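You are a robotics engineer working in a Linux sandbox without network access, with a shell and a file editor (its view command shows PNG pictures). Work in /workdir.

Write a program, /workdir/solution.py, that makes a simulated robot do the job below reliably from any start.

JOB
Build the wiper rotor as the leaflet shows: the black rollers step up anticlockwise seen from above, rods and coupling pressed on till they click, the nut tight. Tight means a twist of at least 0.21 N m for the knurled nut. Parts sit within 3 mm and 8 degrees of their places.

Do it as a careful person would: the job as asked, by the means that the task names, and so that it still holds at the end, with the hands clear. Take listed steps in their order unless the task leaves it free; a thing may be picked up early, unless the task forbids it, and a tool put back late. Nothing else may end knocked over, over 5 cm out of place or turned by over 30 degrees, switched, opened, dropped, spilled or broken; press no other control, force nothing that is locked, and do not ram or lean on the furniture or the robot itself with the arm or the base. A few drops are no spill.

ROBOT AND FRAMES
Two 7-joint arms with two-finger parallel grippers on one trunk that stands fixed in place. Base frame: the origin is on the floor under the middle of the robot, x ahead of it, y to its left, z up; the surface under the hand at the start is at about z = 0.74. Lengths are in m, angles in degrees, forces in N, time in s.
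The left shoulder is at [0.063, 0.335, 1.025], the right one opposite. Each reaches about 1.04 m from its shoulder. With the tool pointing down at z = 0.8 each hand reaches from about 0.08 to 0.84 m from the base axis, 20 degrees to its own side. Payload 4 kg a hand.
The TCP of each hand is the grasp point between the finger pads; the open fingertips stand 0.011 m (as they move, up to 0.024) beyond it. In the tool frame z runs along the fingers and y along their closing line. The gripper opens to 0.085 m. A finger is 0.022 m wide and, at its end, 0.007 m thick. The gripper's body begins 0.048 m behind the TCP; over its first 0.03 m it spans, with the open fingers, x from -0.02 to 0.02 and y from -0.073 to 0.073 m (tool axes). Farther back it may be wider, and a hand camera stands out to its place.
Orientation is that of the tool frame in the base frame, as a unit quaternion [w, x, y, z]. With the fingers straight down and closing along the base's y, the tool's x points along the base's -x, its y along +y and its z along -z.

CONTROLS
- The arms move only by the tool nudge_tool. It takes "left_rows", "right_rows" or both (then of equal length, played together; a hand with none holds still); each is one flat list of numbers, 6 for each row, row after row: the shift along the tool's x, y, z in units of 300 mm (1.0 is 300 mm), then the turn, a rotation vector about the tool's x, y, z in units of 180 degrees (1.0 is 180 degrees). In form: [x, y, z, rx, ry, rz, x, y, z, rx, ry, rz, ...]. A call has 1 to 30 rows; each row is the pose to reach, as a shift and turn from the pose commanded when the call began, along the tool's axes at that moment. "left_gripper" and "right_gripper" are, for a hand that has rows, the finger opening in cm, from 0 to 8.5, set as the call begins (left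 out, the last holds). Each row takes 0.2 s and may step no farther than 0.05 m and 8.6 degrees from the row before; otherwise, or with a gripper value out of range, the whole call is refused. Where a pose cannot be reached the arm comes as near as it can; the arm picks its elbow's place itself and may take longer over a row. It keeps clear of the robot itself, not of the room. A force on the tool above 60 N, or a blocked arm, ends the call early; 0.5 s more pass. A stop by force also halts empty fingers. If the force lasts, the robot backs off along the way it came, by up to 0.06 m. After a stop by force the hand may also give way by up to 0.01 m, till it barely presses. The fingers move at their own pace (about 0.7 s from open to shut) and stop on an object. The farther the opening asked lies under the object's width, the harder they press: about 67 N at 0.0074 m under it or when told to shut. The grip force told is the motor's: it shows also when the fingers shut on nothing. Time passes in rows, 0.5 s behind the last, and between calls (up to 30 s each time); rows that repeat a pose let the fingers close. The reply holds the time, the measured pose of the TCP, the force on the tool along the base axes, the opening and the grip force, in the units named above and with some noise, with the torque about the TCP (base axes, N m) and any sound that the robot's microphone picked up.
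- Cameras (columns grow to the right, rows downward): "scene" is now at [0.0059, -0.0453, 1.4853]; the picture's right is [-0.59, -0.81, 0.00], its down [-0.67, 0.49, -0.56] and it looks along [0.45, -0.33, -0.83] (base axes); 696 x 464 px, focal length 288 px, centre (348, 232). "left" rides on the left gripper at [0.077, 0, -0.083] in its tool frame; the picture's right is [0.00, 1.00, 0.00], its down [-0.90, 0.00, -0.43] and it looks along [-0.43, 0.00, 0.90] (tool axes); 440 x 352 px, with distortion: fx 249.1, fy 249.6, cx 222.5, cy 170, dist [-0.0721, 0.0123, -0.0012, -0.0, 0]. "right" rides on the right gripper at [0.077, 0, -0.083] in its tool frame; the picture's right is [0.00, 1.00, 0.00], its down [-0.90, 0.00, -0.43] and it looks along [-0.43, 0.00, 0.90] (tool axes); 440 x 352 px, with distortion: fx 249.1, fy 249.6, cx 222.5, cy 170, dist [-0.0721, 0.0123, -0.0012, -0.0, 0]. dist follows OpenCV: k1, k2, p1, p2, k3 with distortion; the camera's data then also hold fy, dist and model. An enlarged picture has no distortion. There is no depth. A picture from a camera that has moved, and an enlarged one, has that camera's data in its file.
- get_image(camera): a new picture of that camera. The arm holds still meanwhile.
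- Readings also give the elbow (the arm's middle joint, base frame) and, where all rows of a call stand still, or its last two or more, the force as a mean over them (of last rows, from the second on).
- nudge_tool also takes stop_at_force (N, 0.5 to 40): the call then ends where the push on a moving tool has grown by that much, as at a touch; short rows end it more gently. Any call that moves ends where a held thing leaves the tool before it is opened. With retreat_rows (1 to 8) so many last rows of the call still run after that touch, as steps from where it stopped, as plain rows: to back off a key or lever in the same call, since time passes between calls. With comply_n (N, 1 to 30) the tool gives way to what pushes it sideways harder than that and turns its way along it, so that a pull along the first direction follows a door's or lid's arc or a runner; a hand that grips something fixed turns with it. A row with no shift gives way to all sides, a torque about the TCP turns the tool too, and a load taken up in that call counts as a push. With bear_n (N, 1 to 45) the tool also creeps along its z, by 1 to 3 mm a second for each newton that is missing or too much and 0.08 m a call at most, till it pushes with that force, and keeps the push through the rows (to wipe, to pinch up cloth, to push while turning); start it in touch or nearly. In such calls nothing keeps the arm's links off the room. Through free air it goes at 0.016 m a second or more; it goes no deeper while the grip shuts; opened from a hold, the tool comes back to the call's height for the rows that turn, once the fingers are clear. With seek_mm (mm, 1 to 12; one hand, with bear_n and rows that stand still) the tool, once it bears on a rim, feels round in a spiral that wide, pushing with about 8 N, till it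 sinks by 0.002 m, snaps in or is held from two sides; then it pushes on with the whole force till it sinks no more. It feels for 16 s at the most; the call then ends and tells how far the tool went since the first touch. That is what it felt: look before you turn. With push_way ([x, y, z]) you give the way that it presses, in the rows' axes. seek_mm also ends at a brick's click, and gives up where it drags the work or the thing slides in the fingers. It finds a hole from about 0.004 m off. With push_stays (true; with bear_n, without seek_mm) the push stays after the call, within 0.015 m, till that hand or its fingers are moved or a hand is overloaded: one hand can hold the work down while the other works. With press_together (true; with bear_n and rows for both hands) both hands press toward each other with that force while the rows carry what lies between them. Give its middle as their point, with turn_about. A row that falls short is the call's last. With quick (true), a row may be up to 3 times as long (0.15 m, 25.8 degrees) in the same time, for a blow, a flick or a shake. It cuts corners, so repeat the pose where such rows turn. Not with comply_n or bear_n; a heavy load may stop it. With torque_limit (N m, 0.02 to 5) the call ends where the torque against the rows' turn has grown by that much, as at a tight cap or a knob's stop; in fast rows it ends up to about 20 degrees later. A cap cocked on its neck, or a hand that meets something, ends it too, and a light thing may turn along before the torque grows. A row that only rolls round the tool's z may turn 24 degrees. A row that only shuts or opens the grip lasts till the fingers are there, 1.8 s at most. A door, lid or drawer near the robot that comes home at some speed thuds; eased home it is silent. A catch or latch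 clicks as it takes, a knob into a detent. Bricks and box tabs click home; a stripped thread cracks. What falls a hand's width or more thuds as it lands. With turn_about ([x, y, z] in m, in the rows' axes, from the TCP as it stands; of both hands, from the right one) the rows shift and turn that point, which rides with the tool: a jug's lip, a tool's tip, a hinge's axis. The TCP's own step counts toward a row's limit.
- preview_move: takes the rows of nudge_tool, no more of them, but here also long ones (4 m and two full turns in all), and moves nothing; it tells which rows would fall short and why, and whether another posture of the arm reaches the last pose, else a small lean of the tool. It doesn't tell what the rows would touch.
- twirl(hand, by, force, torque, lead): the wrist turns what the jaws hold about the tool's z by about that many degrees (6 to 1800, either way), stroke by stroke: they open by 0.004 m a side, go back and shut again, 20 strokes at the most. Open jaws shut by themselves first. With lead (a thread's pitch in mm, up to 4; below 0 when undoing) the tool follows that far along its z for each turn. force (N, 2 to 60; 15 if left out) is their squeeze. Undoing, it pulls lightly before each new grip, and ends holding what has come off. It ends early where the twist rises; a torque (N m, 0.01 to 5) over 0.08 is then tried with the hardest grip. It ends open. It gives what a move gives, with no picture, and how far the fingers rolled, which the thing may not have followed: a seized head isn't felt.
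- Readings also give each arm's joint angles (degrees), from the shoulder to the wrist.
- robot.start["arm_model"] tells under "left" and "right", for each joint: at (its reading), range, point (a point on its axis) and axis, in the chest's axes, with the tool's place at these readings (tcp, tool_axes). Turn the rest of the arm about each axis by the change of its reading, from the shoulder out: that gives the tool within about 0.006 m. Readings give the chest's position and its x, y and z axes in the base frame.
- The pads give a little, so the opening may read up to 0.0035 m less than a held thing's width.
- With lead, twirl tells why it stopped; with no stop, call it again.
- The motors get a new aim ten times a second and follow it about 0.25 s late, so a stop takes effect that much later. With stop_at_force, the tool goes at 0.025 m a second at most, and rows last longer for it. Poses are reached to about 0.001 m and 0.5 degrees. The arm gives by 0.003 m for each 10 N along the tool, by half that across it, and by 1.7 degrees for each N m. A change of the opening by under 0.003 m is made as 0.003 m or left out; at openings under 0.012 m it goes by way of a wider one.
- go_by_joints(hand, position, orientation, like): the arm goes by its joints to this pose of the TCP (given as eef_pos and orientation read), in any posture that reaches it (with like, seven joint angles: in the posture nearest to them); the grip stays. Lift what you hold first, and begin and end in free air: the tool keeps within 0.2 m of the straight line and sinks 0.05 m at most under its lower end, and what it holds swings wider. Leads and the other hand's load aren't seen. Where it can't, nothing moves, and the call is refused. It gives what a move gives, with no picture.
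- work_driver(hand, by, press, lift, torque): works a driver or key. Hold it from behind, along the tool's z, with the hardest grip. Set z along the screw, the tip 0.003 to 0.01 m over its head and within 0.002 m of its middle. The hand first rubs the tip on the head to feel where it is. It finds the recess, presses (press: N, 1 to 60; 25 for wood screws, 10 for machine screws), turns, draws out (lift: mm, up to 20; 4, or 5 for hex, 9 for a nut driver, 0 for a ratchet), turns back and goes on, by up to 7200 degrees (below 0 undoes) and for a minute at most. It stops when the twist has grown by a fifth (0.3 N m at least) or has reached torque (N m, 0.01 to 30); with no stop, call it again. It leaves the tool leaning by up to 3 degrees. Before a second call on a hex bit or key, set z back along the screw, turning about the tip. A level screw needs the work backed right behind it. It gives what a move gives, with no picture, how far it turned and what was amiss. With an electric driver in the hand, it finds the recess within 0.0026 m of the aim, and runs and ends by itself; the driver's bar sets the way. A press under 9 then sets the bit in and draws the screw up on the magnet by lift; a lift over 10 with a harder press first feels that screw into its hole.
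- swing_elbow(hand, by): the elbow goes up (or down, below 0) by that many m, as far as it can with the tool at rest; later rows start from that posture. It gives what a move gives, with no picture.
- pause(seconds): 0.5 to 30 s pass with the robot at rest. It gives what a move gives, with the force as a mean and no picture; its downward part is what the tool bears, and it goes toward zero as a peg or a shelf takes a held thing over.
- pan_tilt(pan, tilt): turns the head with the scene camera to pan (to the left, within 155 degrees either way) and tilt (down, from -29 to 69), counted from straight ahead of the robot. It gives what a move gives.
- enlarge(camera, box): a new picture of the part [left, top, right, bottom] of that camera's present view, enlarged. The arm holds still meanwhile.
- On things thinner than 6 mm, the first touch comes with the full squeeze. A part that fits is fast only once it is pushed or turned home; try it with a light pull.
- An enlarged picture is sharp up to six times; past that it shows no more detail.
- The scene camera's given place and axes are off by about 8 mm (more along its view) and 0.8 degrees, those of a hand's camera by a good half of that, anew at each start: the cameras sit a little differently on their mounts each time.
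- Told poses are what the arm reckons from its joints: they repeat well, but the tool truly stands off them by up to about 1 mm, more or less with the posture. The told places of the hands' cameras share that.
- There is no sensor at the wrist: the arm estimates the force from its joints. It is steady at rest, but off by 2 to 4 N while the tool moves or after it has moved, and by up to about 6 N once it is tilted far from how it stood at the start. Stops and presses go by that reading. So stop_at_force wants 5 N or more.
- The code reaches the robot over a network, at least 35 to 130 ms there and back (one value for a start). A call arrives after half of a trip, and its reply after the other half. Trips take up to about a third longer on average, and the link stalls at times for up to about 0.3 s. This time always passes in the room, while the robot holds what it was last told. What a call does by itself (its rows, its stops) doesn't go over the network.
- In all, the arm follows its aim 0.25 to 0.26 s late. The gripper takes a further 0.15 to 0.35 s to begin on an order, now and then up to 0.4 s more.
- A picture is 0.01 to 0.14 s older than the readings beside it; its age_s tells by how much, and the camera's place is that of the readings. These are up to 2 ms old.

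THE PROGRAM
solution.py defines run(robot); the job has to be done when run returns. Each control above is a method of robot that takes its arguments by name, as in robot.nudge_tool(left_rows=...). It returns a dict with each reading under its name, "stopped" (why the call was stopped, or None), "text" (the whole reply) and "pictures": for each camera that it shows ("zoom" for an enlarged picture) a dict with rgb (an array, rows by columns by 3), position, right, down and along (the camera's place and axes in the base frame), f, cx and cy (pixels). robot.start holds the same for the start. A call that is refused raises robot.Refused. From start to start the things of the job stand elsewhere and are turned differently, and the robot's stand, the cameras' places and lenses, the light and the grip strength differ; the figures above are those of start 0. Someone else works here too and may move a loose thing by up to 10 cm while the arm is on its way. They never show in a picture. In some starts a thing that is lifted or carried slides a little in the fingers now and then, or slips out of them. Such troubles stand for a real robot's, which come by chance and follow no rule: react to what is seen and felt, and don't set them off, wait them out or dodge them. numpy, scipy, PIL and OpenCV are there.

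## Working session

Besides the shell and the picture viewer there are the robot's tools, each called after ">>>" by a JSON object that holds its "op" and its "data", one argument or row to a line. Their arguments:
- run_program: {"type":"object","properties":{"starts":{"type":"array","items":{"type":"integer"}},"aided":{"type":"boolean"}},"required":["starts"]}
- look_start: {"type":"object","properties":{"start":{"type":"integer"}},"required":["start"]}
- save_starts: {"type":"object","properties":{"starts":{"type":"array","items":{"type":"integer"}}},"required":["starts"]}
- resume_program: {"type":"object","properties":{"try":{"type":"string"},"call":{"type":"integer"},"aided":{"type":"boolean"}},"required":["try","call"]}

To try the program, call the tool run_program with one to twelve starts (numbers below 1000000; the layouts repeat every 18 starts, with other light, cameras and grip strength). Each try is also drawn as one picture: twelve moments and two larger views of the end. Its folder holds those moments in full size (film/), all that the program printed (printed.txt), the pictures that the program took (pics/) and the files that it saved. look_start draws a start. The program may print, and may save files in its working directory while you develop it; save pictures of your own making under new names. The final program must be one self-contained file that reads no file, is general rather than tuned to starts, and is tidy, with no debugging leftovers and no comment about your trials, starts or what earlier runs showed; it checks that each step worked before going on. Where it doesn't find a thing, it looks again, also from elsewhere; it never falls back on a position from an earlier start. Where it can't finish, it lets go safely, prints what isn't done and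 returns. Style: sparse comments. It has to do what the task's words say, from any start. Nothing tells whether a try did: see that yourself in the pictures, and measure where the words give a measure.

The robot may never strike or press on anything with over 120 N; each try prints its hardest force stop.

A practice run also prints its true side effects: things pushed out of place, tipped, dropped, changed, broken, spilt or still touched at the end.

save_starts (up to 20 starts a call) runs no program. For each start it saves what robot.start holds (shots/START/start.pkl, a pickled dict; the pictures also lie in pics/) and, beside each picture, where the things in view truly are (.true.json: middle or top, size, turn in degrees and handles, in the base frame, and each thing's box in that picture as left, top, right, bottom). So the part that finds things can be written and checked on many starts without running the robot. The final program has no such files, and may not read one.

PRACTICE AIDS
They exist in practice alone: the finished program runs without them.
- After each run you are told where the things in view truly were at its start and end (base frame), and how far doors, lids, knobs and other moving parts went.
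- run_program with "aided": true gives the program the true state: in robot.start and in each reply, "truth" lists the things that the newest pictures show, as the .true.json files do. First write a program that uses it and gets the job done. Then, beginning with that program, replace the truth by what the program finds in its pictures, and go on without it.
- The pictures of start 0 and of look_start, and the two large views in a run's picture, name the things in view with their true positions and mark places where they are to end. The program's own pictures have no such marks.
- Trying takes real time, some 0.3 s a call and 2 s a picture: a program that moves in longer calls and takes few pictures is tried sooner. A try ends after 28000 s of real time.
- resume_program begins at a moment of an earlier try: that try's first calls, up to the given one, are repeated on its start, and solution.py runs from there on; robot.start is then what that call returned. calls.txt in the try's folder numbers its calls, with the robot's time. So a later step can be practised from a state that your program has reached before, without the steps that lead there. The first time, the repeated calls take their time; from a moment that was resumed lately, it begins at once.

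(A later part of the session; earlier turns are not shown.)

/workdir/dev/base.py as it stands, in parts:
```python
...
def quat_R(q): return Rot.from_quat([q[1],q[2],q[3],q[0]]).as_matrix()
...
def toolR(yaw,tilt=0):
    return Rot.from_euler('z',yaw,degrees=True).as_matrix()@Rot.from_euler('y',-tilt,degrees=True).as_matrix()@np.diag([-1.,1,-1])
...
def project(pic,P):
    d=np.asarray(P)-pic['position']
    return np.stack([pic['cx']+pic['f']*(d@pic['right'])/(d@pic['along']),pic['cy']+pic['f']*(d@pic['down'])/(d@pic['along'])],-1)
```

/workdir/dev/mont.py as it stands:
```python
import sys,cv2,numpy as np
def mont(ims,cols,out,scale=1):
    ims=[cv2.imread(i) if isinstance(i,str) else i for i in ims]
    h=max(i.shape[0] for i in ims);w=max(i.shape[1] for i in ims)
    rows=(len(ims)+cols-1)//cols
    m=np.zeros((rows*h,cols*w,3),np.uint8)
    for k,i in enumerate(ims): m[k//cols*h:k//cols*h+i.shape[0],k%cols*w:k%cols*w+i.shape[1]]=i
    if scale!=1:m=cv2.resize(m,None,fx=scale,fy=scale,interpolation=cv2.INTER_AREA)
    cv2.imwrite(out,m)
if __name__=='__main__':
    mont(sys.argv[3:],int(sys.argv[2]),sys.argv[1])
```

View /workdir/pics/a.png

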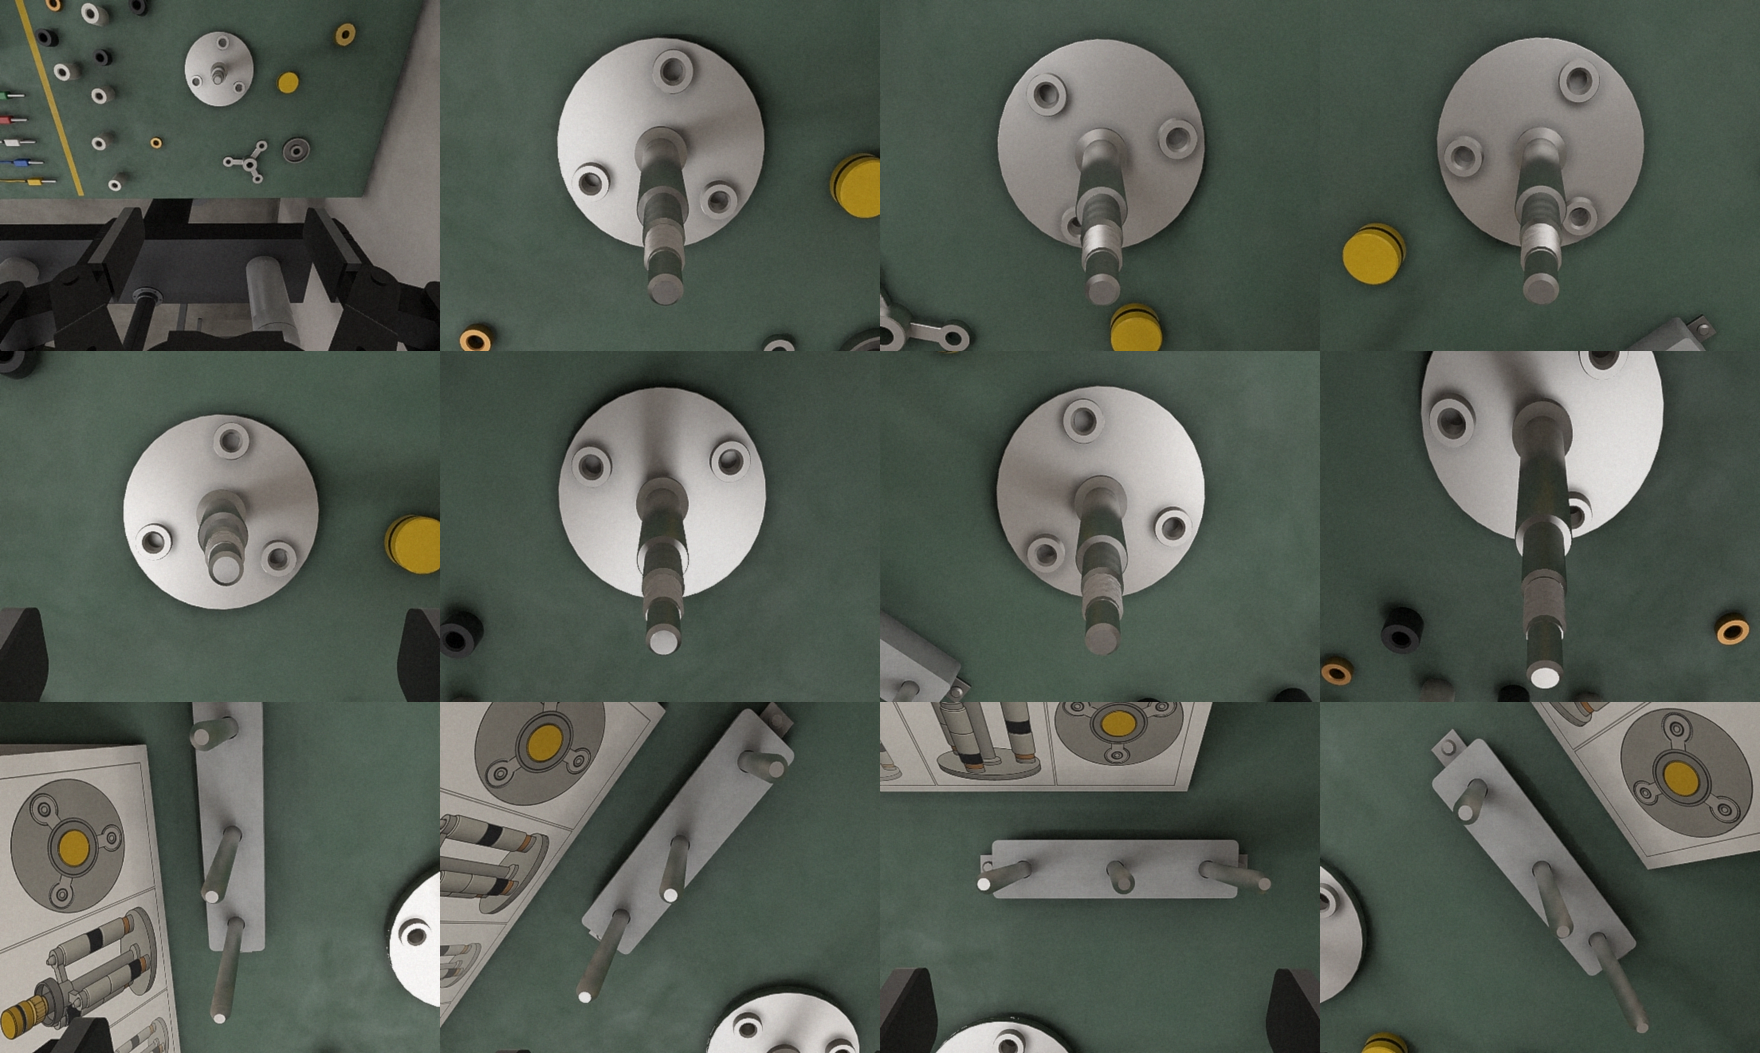

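View /workdir/pics/b.png

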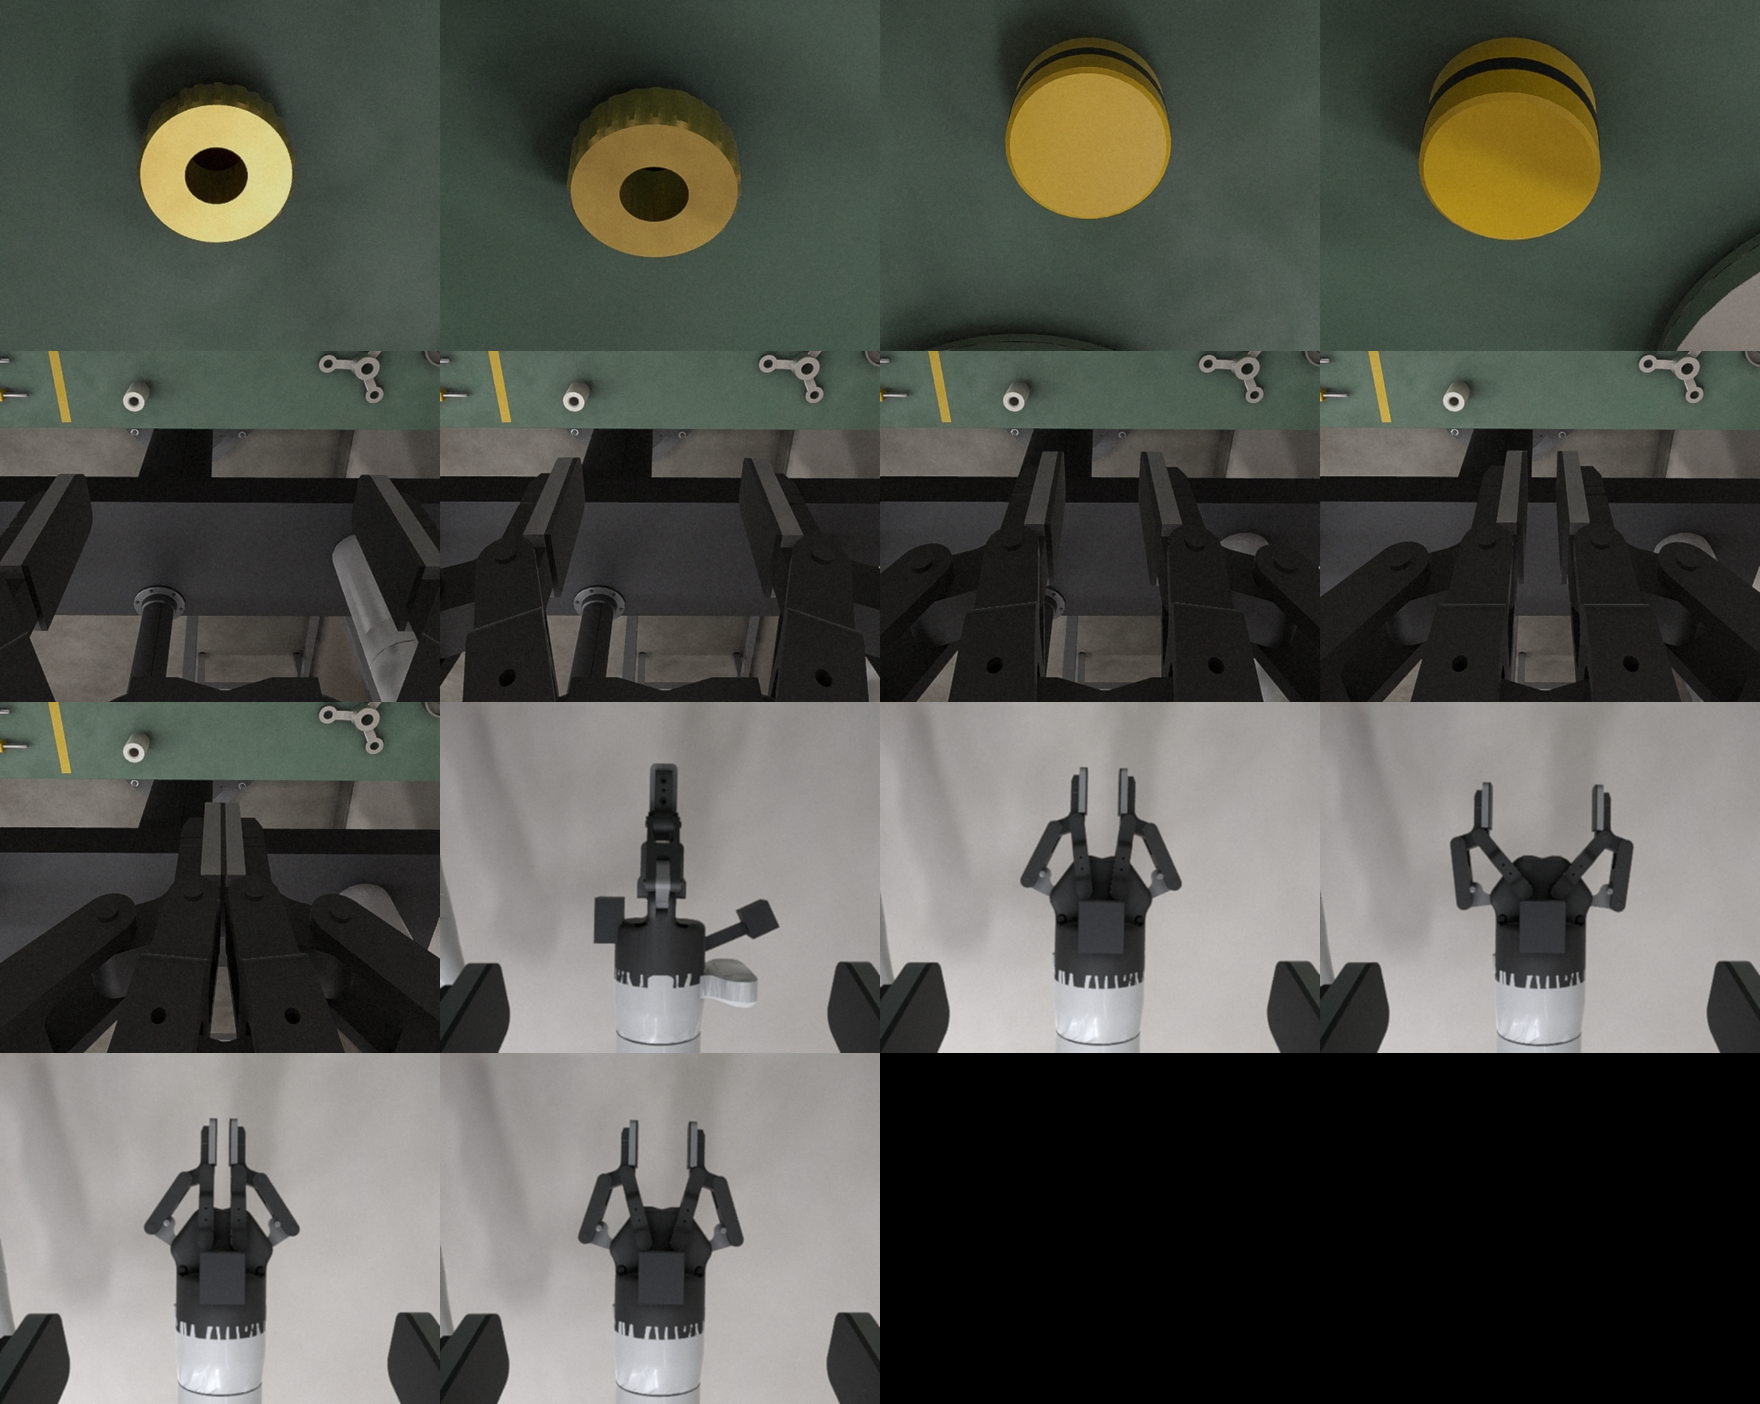

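```bash
cd /workdir
cat > dev/v0.py <<'E'
import numpy as np, cv2, pickle
from scipy.spatial.transform import Rotation as Rot
np.set_printoptions(precision=4,suppress=True,linewidth=200)
class View:
    def __init__(s,pic):
        s.R0=Rot.from_matrix(np.stack([pic['right'],pic['down'],pic['along']],1)).as_matrix();s.p0=np.array(pic['position'])
        s.f=pic['f'];s.c=np.array([pic['cx'],pic['cy']])-0.5;s.rgb=pic['rgb']
        s.img=cv2.GaussianBlur(np.log(s.rgb.astype(np.float32)+20),(0,0),0.8);s.set(np.zeros(6))
    def set(s,cal):
        s.R=s.R0@Rot.from_rotvec(cal[3:]).as_matrix();s.p=s.p0+s.R0@cal[:3]
    def px(s,X):
        d=(X-s.p)@s.R;return d[...,:2]/d[...,2:]*s.f+s.c
    def at(s,u,z):
        d=s.R@np.r_[(np.array(u)-s.c)/s.f,1];return s.p+d*(z-s.p[2])/d[2]
    def edges(s,X,T,reach):
        u=s.px(X);t=s.px(X+T*1e-4)-u;t/=np.linalg.norm(t,axis=1)[:,None]+1e-12;n=t[:,::-1]*[1,-1]
        k=np.arange(-np.ceil(reach)-1.5,np.ceil(reach)+1.6,0.5)
        g=0
        for a in(-1.5,0,1.5):
            m=(u[:,None]+n[:,None]*k[:,None]+a*t[:,None]).astype(np.float32)
            g=g+cv2.remap(s.img,m,None,cv2.INTER_CUBIC,borderMode=cv2.BORDER_REPLICATE)/3
        g=np.linalg.norm(g[:,2:]-g[:,:-2],axis=2);k=k[1:-1]
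        peak=(g[:,1:-1]>=g[:,2:])&(g[:,1:-1]>g[:,:-2])
        sc=np.where(peak,np.sqrt(g[:,1:-1])*np.exp(-0.5*(k[1:-1]/reach)**2),0)
        j=sc.argmax(1)+1;i=np.arange(len(u));a,b,c=g[i,j-1],g[i,j],g[i,j+1]
        off=k[j]+0.25*(a-c)/(a-2*b+c-1e-9)
        ok=(sc.max(1)>0)&(b>0.035)&(u>3).all(1)&(u<[s.rgb.shape[1]-4,s.rgb.shape[0]-4]).all(1)
        return u+n*off[:,None],n,ok*np.minimum(1,b/0.1)
def circle(c,r,n=36,a0=0,a1=2*np.pi):
    a=np.linspace(a0,a1,n,endpoint=False);e=np.stack([np.cos(a),np.sin(a),0*a],1)
    return np.array(c)+r*e,np.stack([-e[:,1],e[:,0],0*a],1)
def cat(L): return np.vstack([l[0] for l in L]),np.vstack([l[1] for l in L])
def hidden(X,p,cyl):
    h=np.zeros(len(X),bool);d=p-X
    for x,y,z0,z1,r in cyl:
        t0=np.clip((z0-X[:,2])/d[:,2],0,1);t1=np.clip((z1-X[:,2])/d[:,2],0,1)
        o=X[:,:2]-[x,y];t=np.clip(-(o*d[:,:2]).sum(1)/(d[:,:2]**2).sum(1),t0,t1)
        h|=(np.linalg.norm(o+t[:,None]*d[:,:2],axis=1)<r)&(t1>t0+1e-4)
    return h
def fit(views,model,x,sig,reaches,occ=None,cal=True):
    x=np.array(x,float);x0=x.copy();sig=np.array(sig,float)
    def P(x):
        o=[]
        for v in views:
            if cal:v.set(x[:6])
            o.append(v.px(model(x,v)[0]))
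        return np.vstack(o)
    for reach in reaches:
        P(x);E=[]
        for v in views:
            X,T=model(x,v);u,n,w=v.edges(X,T,reach)
            if occ is not None:w=w*~hidden(X,v.p,occ(x))
            E.append((u,n,w))
        u,n,w=[np.concatenate([e[k] for e in E]) for k in range(3)]
        for it in range(3):
            b=P(x);r=((b-u)*n).sum(1)
            J=np.stack([((P(x+1e-3*sig*(np.arange(len(x))==k))-b)*n).sum(1)*1e3 for k in range(len(x))],1)
            s=max(0.4,reach/4);W=w/(1+(r/s)**2)/s**2*0.1
            A=J.T@(J*W[:,None])+np.eye(len(x))
            x=x-sig*np.linalg.solve(A,J.T@(W*r)+(x-x0)/sig)
    P(x)
    return x,sig*np.sqrt(np.diag(np.linalg.inv(A))),np.median(np.abs(r[w>0])),r,w
def draw(v,X,k=1):
    im=cv2.resize(v.rgb[...,::-1],None,fx=k,fy=k,interpolation=cv2.INTER_CUBIC)
    for u in (v.px(X)+.5)*k-.5:
        if np.abs(u).max()<5000:cv2.circle(im,tuple(np.round(u*16).astype(int)),14,(0,0,255),-1,cv2.LINE_AA,4)
    return im
E
cat > dev/t1.py <<'E'
import sys; sys.path.insert(0,'dev')
from v0 import *; from mont import mont
log=pickle.load(open('runs/004_start4/log.pkl','rb'))
V=[View(r['pictures']['zoom']) for t,r,_ in log if t=='rotor']
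def m1(x,v): return cat([circle([x[6],x[7],x[8]],x[9],90)])
occ=lambda x:[(x[6],x[7],0.76,0.87,0.0125),(x[6],x[7],0.87,0.931,0.008)]
x,s,e,r,w=fit(V,m1,[0]*6+[.557,-.215,.75,.06],[.005]*3+[.01]*3+[.002,.002,.01,.0001],[16,12,8,5,3,2],occ);print(x,s,e)
for v in V: print(v.at(v.px(np.array([x[6],x[7],.932])),.932),v.px(np.array([x[6],x[7],.932])))
v=V[0]
for u in [(233,71),(150,182),(280,199)]:
    p=v.at(u,x[8]+0.008)-[x[6],x[7],0];print(p,np.hypot(*p[:2]),np.degrees(np.arctan2(p[1],p[0])))
def m2(x,v):
    L=[circle([x[6],x[7],x[8]],x[9],90),circle([x[6],x[7],x[15]],x[16],30)]
    for k in range(3):
        a=x[10]+k*2*np.pi/3;c=[x[6]+x[11]*np.cos(a),x[7]+x[11]*np.sin(a),x[12]]
        L+=[circle(c,x[13],30),circle(c,x[14],30)]
    return cat(L)
x,s,e,r,w=fit(V,m2,list(x)+[np.radians(-8),.044,x[8]+.007,.011,.007,.932,.0038],[.005]*3+[.01]*3+[.002,.002,.01,.001]+[.1,.002,.005,.001,.001,.002,.001],[8,5,4,3,3,2,2,1.5],occ);print(x,s,e,sep='\n')
np.save('dev/cal4.npy',x[:6])
mont([draw(v,m2(x,v)[0])[20:340,90:350] for v in V],7,'pics/a.png')
E
python3 dev/t1.py
```

```text
[-0.0011  0.0013 -0.0028 -0.0012  0.0014 -0.0023  0.5577 -0.2146  0.7519  0.06  ] [0.0017 0.0014 0.0004 0.0042 0.0051 0.0026 0.0001 0.0001 0.0006 0.0001] 0.11637378428592507
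[ 0.5577 -0.2146  0.932 ] [224.2987 290.4363]
[ 0.5577 -0.2146  0.932 ] [221.3882 290.5381]
[ 0.5577 -0.2146  0.932 ] [220.7926 289.8469]
[ 0.5577 -0.2146  0.932 ] [224.6131 217.4261]
[ 0.5577 -0.2146  0.932 ] [223.1409 290.0177]
[ 0.5577 -0.2146  0.932 ] [223.0804 289.259 ]
[ 0.5577 -0.2146  0.932 ] [224.6767 325.0809]
[ 0.0439 -0.0062  0.7599] 0.04435652033185276 -8.036179485277748
[-0.0159  0.0407  0.7599] 0.04370888304956089 111.36382903424182
[-0.0255 -0.0354  0.7599] 0.04364829174747592 -125.73560178407014
[-0.0012  0.0012 -0.0026 -0.0016  0.0018 -0.0024  0.5578 -0.2146  0.7522  0.0599 -0.1342  0.044   0.7604  0.0104  0.0067  0.9311  0.0046]
[0.0001 0.0003 0.0012 0.0009 0.0004 0.0007 0.     0.     0.0024 0.0007 0.0011 0.0005 0.0023 0.0001 0.0001 0.0004 0.0001]
0.13864212815659974
```

View /workdir/pics/a.png

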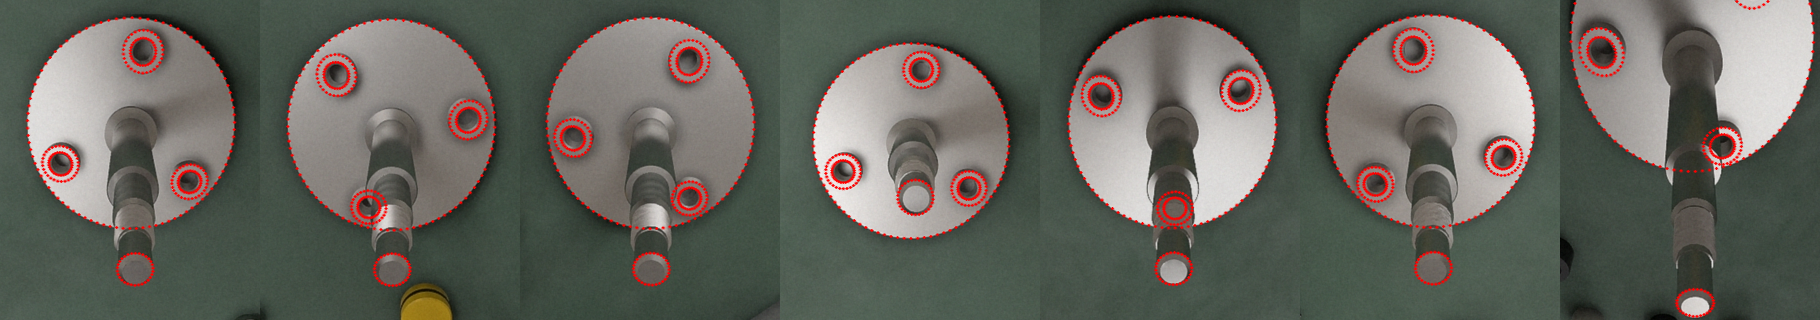

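```bash
cd /workdir; cat > dev/t2.py <<'E'
import sys; sys.path.insert(0,'dev')
from v0 import *; from mont import mont
from base import quat_R
cal=np.load('dev/cal4.npy')
l3=pickle.load(open('runs/003_start4/log.pkl','rb'));l4=pickle.load(open('runs/004_start4/log.pkl','rb'))
def mk(r):
    v=View(r['pictures']['zoom']);v.set(cal);return v
def rect(v,o,a,b,ra,rb,k,step=10,gain=1):
    A=np.arange(ra[0],ra[1],1/k);B=np.arange(rb[0],rb[1],1/k)
    X=np.array(o)+A[None,:,None]*1e-3*np.array(a)+B[:,None,None]*1e-3*np.array(b)
    im=cv2.remap(v.rgb[...,::-1].copy(),v.px(X).astype(np.float32),None,cv2.INTER_CUBIC)
    im=cv2.convertScaleAbs(im,alpha=gain)
    for t in range(int(np.ceil(ra[0]/step))*step,ra[1],step):
        x=int(round((t-ra[0])*k));cv2.line(im,(x,0),(x,im.shape[0]),(255,120,0),1);cv2.putText(im,str(t),(x+1,10),0,.35,(0,0,255))
    for t in range(int(np.ceil(rb[0]/step))*step,rb[1],step):
        y=int(round((t-rb[0])*k));cv2.line(im,(0,y),(im.shape[1],y),(255,120,0),1);cv2.putText(im,str(t),(0,y-1),0,.35,(0,0,255))
    return im
if __name__=='__main__':
    c=[0.5578,-0.2146,0.74]
    ims=[rect(mk(l3[3][1]),c,[0,0,1],[0,1,0],(140,196),(-15,15),10,5),rect(mk(l3[4][1]),c,[0,0,1],[0,1,0],(100,156),(-15,15),10,5),
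     rect(mk(l3[7][1]),[.7258,-.2846,.74],[0,0,1],[0,1,0],(90,146),(-15,15),10,5),
     rect(mk(l3[5][1]),c,[0,0,1],[0,1,0],(0,56),(-15,15),10,5)]
    mont(ims,2,'pics/a.png')
    rp=[(t,r,h) for t,r,h in l4 if t.startswith('side') or t=='rpose']
    ims=[]
    for i in (0,1,2):
        v=View(rp[2*i][1]['pictures']['zoom']);h=rp[2*i+1][2];p=np.array(h['right_eef_pos']);R=quat_R(h['right_orientation'])
        ims.append(rect(v,p,R[:,0 if i==0 else 1],R[:,2],(-80,110),(-170,35),3,10,1.5))
    mont(ims,3,'pics/b.png')
E
python3 dev/t2.py
cat > dev/t3.py <<'E'
import sys; sys.path.insert(0,'dev')
from t2 import *
def go(tag,P,circs):
    V=[mk(r) for t,r,*_ in l4+l3 if t==tag]
    def m(x,v): return cat([circle([x[0],x[1],0.74+x[2+2*k]],x[3+2*k],60) for k in range(len(circs))])
    best=None
    x0=np.r_[P,np.ravel(circs)/1000]
    x,s,e,r,w=fit(V,m,x0,[.003,.003]+[1e-5]*(2*len(circs)),[14,10,6,4],cal=False)
    x,s,e,r,w=fit(V,m,x,[.003,.003]+[.002,.001]*len(circs),[5,4,3,2,2],cal=False)
    print(tag,x[:2],np.round(x[2:]*1000,2),round(e,2));return draw(V[1],m(x,0)[0])
ims=[go('dish',[.4078,-.3706],[(12,27),(12,24.5),(14,12),(14,7.3)]),
go('spider',[.3808,-.2656],[(20,12),(20,6.3)]),
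go('ring',[.4248,-.0866],[(9,11),(9,7)]),
go('long',[.3418,.0024],[(36,13),(36,7.3)]),
go('short',[.5798,-.0156],[(20,13),(20,7.3)])]
for tag,uv,z in(('nut',(216,173),.754),('coupling',(208,145),.764)):
    v=[mk(r) for t,r,*_ in l4 if t==tag][0];P=v.at(uv,z)[:2]
    ims.append(go(tag,P,[(14,15),(14,6.2)] if tag=='nut' else [(24,17)]))
V=[mk(r) for t,r,*_ in l4 if t=='rack']
def m(x,v): return cat([circle([x[3*k],x[3*k+1],x[3*k+2]],x[9],20) for k in range(3)])
x,s,e,r,w=fit(V,m,[.7258,-.2346,.875,.7258,-.2846,.875,.7258,-.3346,.875,.0022],[.002]*9+[.0005],[8,6,4,3,2,2],cal=False);print(x,e)
ims.append(draw(V[1],m(x,0)[0]))
mont(ims,4,'pics/c.png')
E
python3 dev/t3.py
```

```text
dish [ 0.4078 -0.3705] [12.62 27.04 12.57 24.43 14.62 12.04 14.67  7.27] 0.2
spider [ 0.3809 -0.2655] [20.01 12.02 20.76  6.39] 0.77
ring [ 0.4253 -0.0864] [ 9.62 10.56  9.66  6.54] 0.37
long [0.3426 0.0026] [36.45 12.56 36.46  7.46] 0.31
short [ 0.58   -0.0152] [20.24 12.53 20.38  7.44] 0.3
nut [ 0.6126 -0.4209] [17.32 15.28 17.34  6.25] 0.18
coupling [ 0.5383 -0.3364] [22.46 16.88] 0.21
[ 0.7259 -0.2341  0.8758  0.726  -0.2862  0.876   0.726  -0.3349  0.8762  0.0026] 0.2510818446168156
```

View /workdir/pics/a.png

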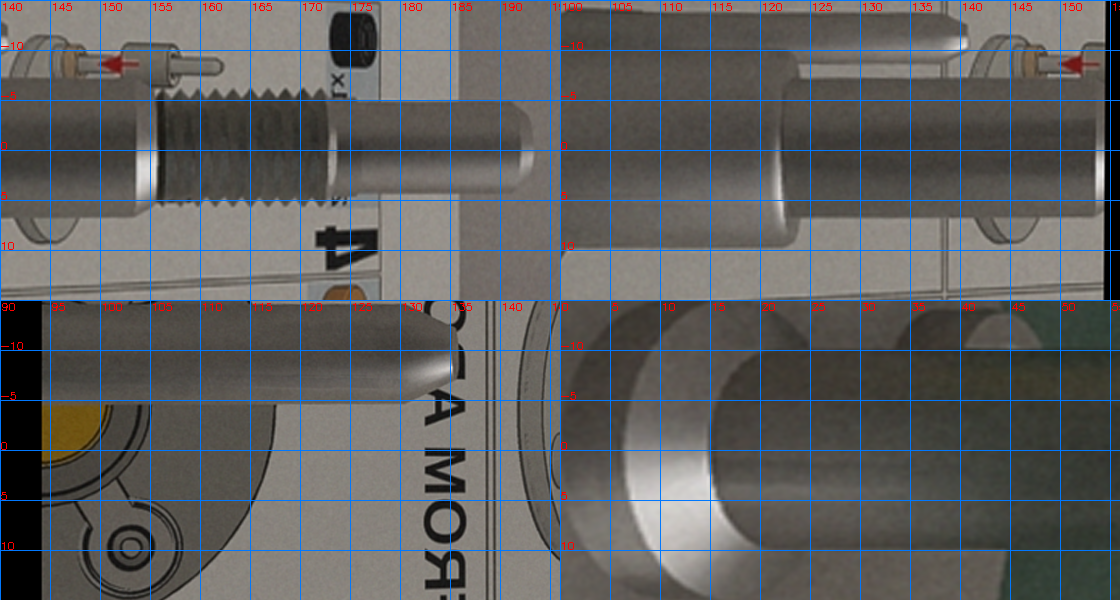

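View /workdir/pics/b.png

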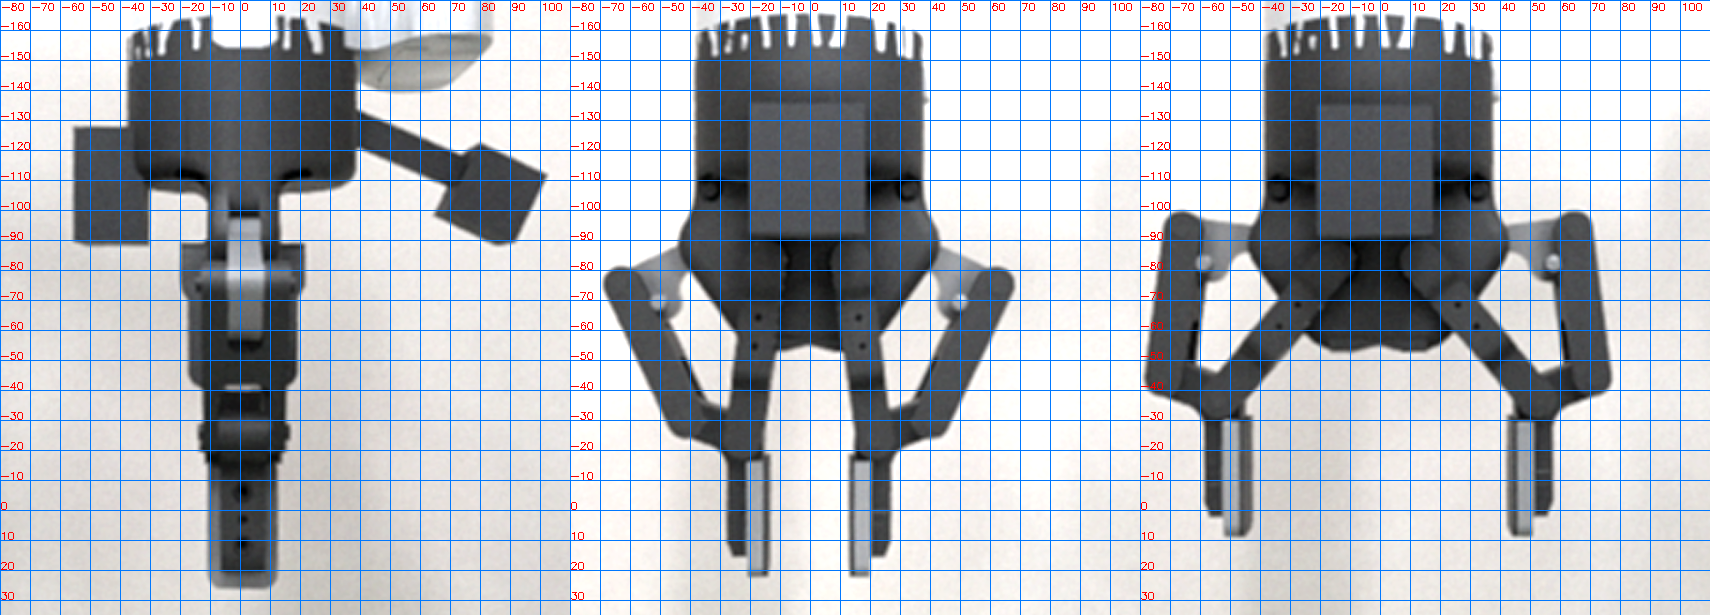

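View /workdir/pics/c.png

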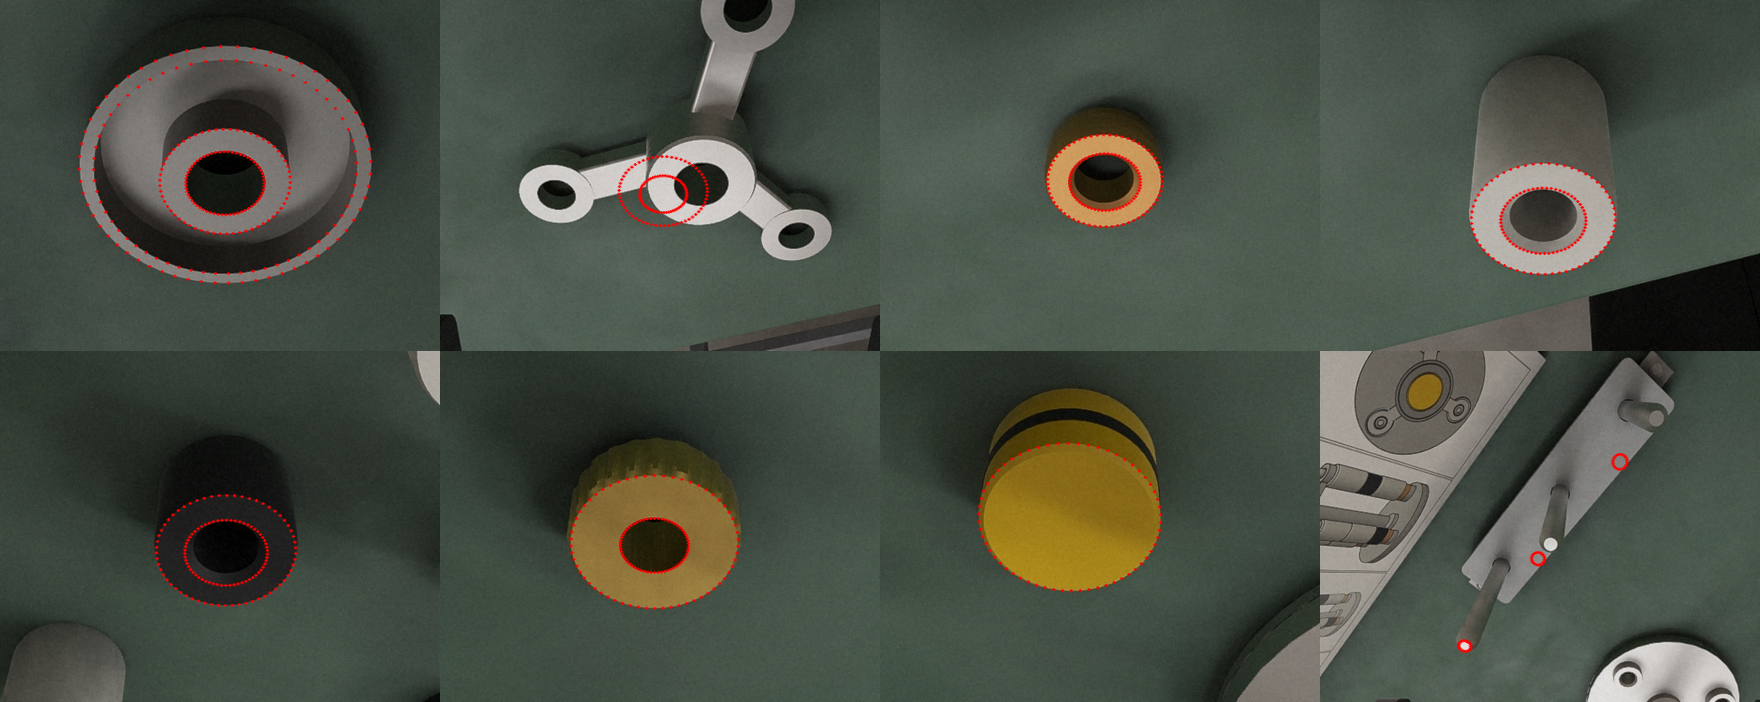

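```bash
cd /workdir; cat > dev/t4.py <<'E'
import sys; sys.path.insert(0,'dev')
from t2 import *
def tri(V,U):
    A=np.zeros((3,3));b=np.zeros(3)
    for v,u in zip(V,U):
        d=v.at(u,0)-v.p;d/=np.linalg.norm(d);M=np.eye(3)-np.outer(d,d);A+=M;b+=M@v.p
    return np.linalg.solve(A,b)
V=[mk(r) for t,r,*_ in l4+l3 if t=='spider']
c=V[1].at((261,182),.76)
a=V[1].at((116,192),.748)-c
def m(x,v):
    L=[circle([x[0],x[1],x[3]],x[4],40),circle([x[0],x[1],x[3]],x[5],40)]
    for k in range(3):
        a=x[2]+k*2*np.pi/3;c=[x[0]+x[6]*np.cos(a),x[1]+x[6]*np.sin(a),x[7]]
        L+=[circle(c,x[8],30),circle(c,x[9],30)]
    return cat(L)
x,s,e,r,w=fit(V,m,[c[0],c[1],np.arctan2(a[1],a[0]),.7605,.013,.0073,.044,.7485,.011,.0055],[.002,.002,.05,.001,.001,.001,.001,.002,.001,.001],[10,8,6,4,3,2,2],cal=False);print(x,e)
ims=[draw(V[1],m(x,0)[0])]
ims.append(rect(V[0],[x[0],x[1],x[7]],[np.cos(x[2]),np.sin(x[2]),0],[np.sin(x[2]),-np.cos(x[2]),0],(-15,58),(-29,29),6,5))
V=[mk(r) for t,r,*_ in l4 if t=='rack']
print([tri(V[:2],u) for u in [[(219,316),(145,295)],[(211,194),(231,193)],[(201,35),(336,67)]]])
print('rack corner',tri([V[1],V[2],V[3]],[(317,6),(358,195),(295,272)]), 'leaflet corner',tri([V[0],V[2],V[3]],[(146,43),(308,89),(329,166)]))
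ims.append(rect(V[2],[.726,-.2946,.77],[0,1,0],[1,0,0],(-90,90),(-70,70),2.44,10))
ims.append(rect(V[1],[.726,-.2946,.77],[0,1,0],[1,0,0],(-90,90),(-70,70),2.44,10))
mont(ims,4,'pics/a.png')
import json
pic=pickle.load(open('shots/1/start.pkl','rb'))['pictures']['scene'];v=View(pic)
print('start1 rack mid (0.775,-0.295); table corners',v.at((490,232),.74),v.at((401,100),.74),v.at((0,385),.74),'tape',v.at((243,313),.74),v.at((206,125),.74),'leaflet bottom',v.at((224,163),.74),v.at((353,132),.74))
for u,y in (((183,49),v.at((224,163),.74)[1]),((337,24),v.at((353,132),.74)[1])):
    d=v.at(u,0)-v.p;print(v.p+d*(y-v.p[1])/d[1])
E
python3 dev/t4.py
```

```text
[ 0.3805 -0.2762  1.5284  0.7607  0.0143  0.0072  0.0439  0.7487  0.0111  0.0056] 0.3821648124220407
[array([ 0.7258, -0.2351,  0.8772]), array([ 0.7259, -0.2949,  0.8774]), array([ 0.726 , -0.3541,  0.8763])]
rack corner [ 0.7253 -0.3686  0.7974] leaflet corner [ 0.7788 -0.3442  0.746 ]
start1 rack mid (0.775,-0.295); table corners [ 0.3485 -0.5424  0.74  ] [ 0.9348 -0.5557  0.74  ] [0.3636 0.597  0.74  ] tape [0.3479 0.107  0.74  ] [1.0314 0.1077 0.74  ] leaflet bottom [0.8362 0.0775 0.74  ] [ 0.835  -0.3385  0.74  ]
[0.9694 0.0775 1.0179]
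[ 0.9753 -0.3385  1.0092]
```

View /workdir/pics/a.png

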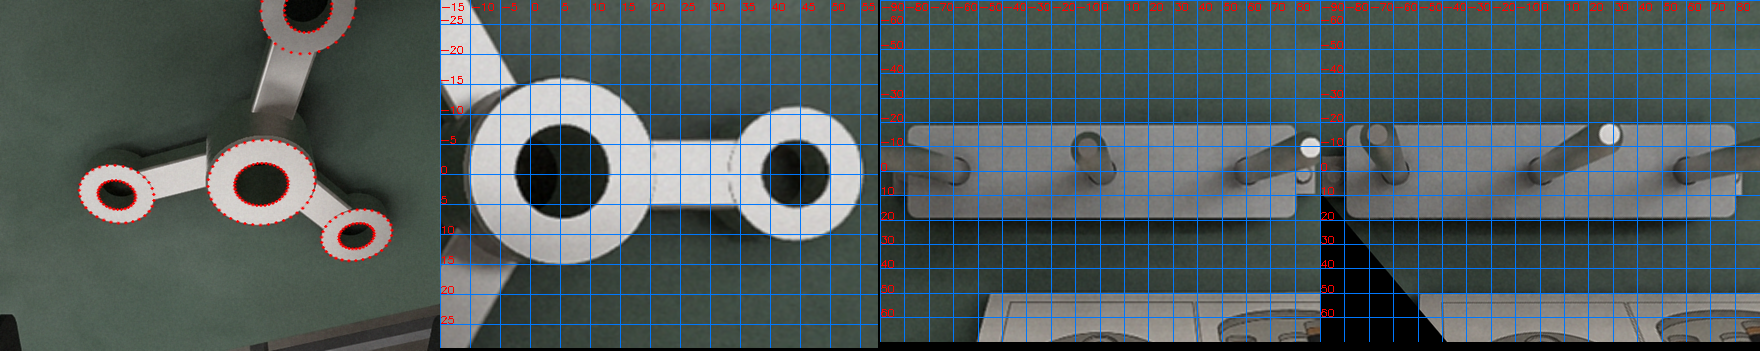

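```bash
cd /workdir
python3 - <<'E'
import sys; sys.path.insert(0,'dev')
from v0 import *; from base import quat_R
l4=pickle.load(open('runs/004_start4/log.pkl','rb'))
for t,r,h in l4[2:28:2]:
    if h is None: continue
    pic=list(r['pictures'].values())[0];p=np.array(h['right_eef_pos']);R=quat_R(h['right_orientation'])
    print(t,R.T@(pic['position']-p)*1000,R.T@pic['along'])
pic=pickle.load(open('shots/1/start.pkl','rb'))['pictures']['scene'];v=View(pic)
o=np.array([.775,-.295,.74])
a=v.at((191,231),.74);print('logger',a-o,v.at((79,249),.74)-o,'plugs',v.at((208,240),.745)-o,v.at((218,304),.745)-o)
for u in [(188,207),(166,159)]:
    d=v.at(u,0)-v.p;print(v.p+d*(a[1]-v.p[1])/d[1]-o)
E
```

```text
rotor [ 77.6677  -0.2234 -83.344 ] [-0.43   -0.0013  0.9029]
rotor [ 76.3625   1.0837 -83.0118] [-0.4294  0.0009  0.9031]
rotor [ 76.8061  -1.1632 -82.9   ] [-0.4317  0.0004  0.9021]
rotor [ 76.2906  -1.1307 -82.6494] [-0.4314  0.001   0.9022]
dish [ 77.5581  -0.6543 -83.2279] [-0.4295 -0.0008  0.9031]
spider [ 77.617   -0.8467 -82.877 ] [-0.4315  0.0004  0.9022]
nut [ 76.0661  -0.2938 -82.5233] [-0.4313  0.0006  0.9022]
coupling [ 75.786   -0.2655 -82.4913] [-0.4312  0.0023  0.9022]
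ring [ 77.8645  -1.0455 -83.1883] [-0.4308  0.0006  0.9025]
long [ 77.9221  -0.8848 -83.1467] [-0.4317  0.0004  0.902 ]
short [ 75.7034  -0.0255 -82.8694] [-0.4294  0.0005  0.9031]
rack [ 77.0766  -1.009  -83.1934] [-0.4306 -0.0006  0.9025]
rack [ 77.6015   0.3327 -82.8762] [-0.4282  0.0008  0.9037]
logger [-0.1584  0.491   0.    ] [-0.1186  0.7643  0.    ] plugs [-0.2056  0.4512  0.005 ] [-0.3888  0.4512  0.005 ]
[-0.0741  0.491  -0.0002]
[-0.0158  0.491   0.1276]
```

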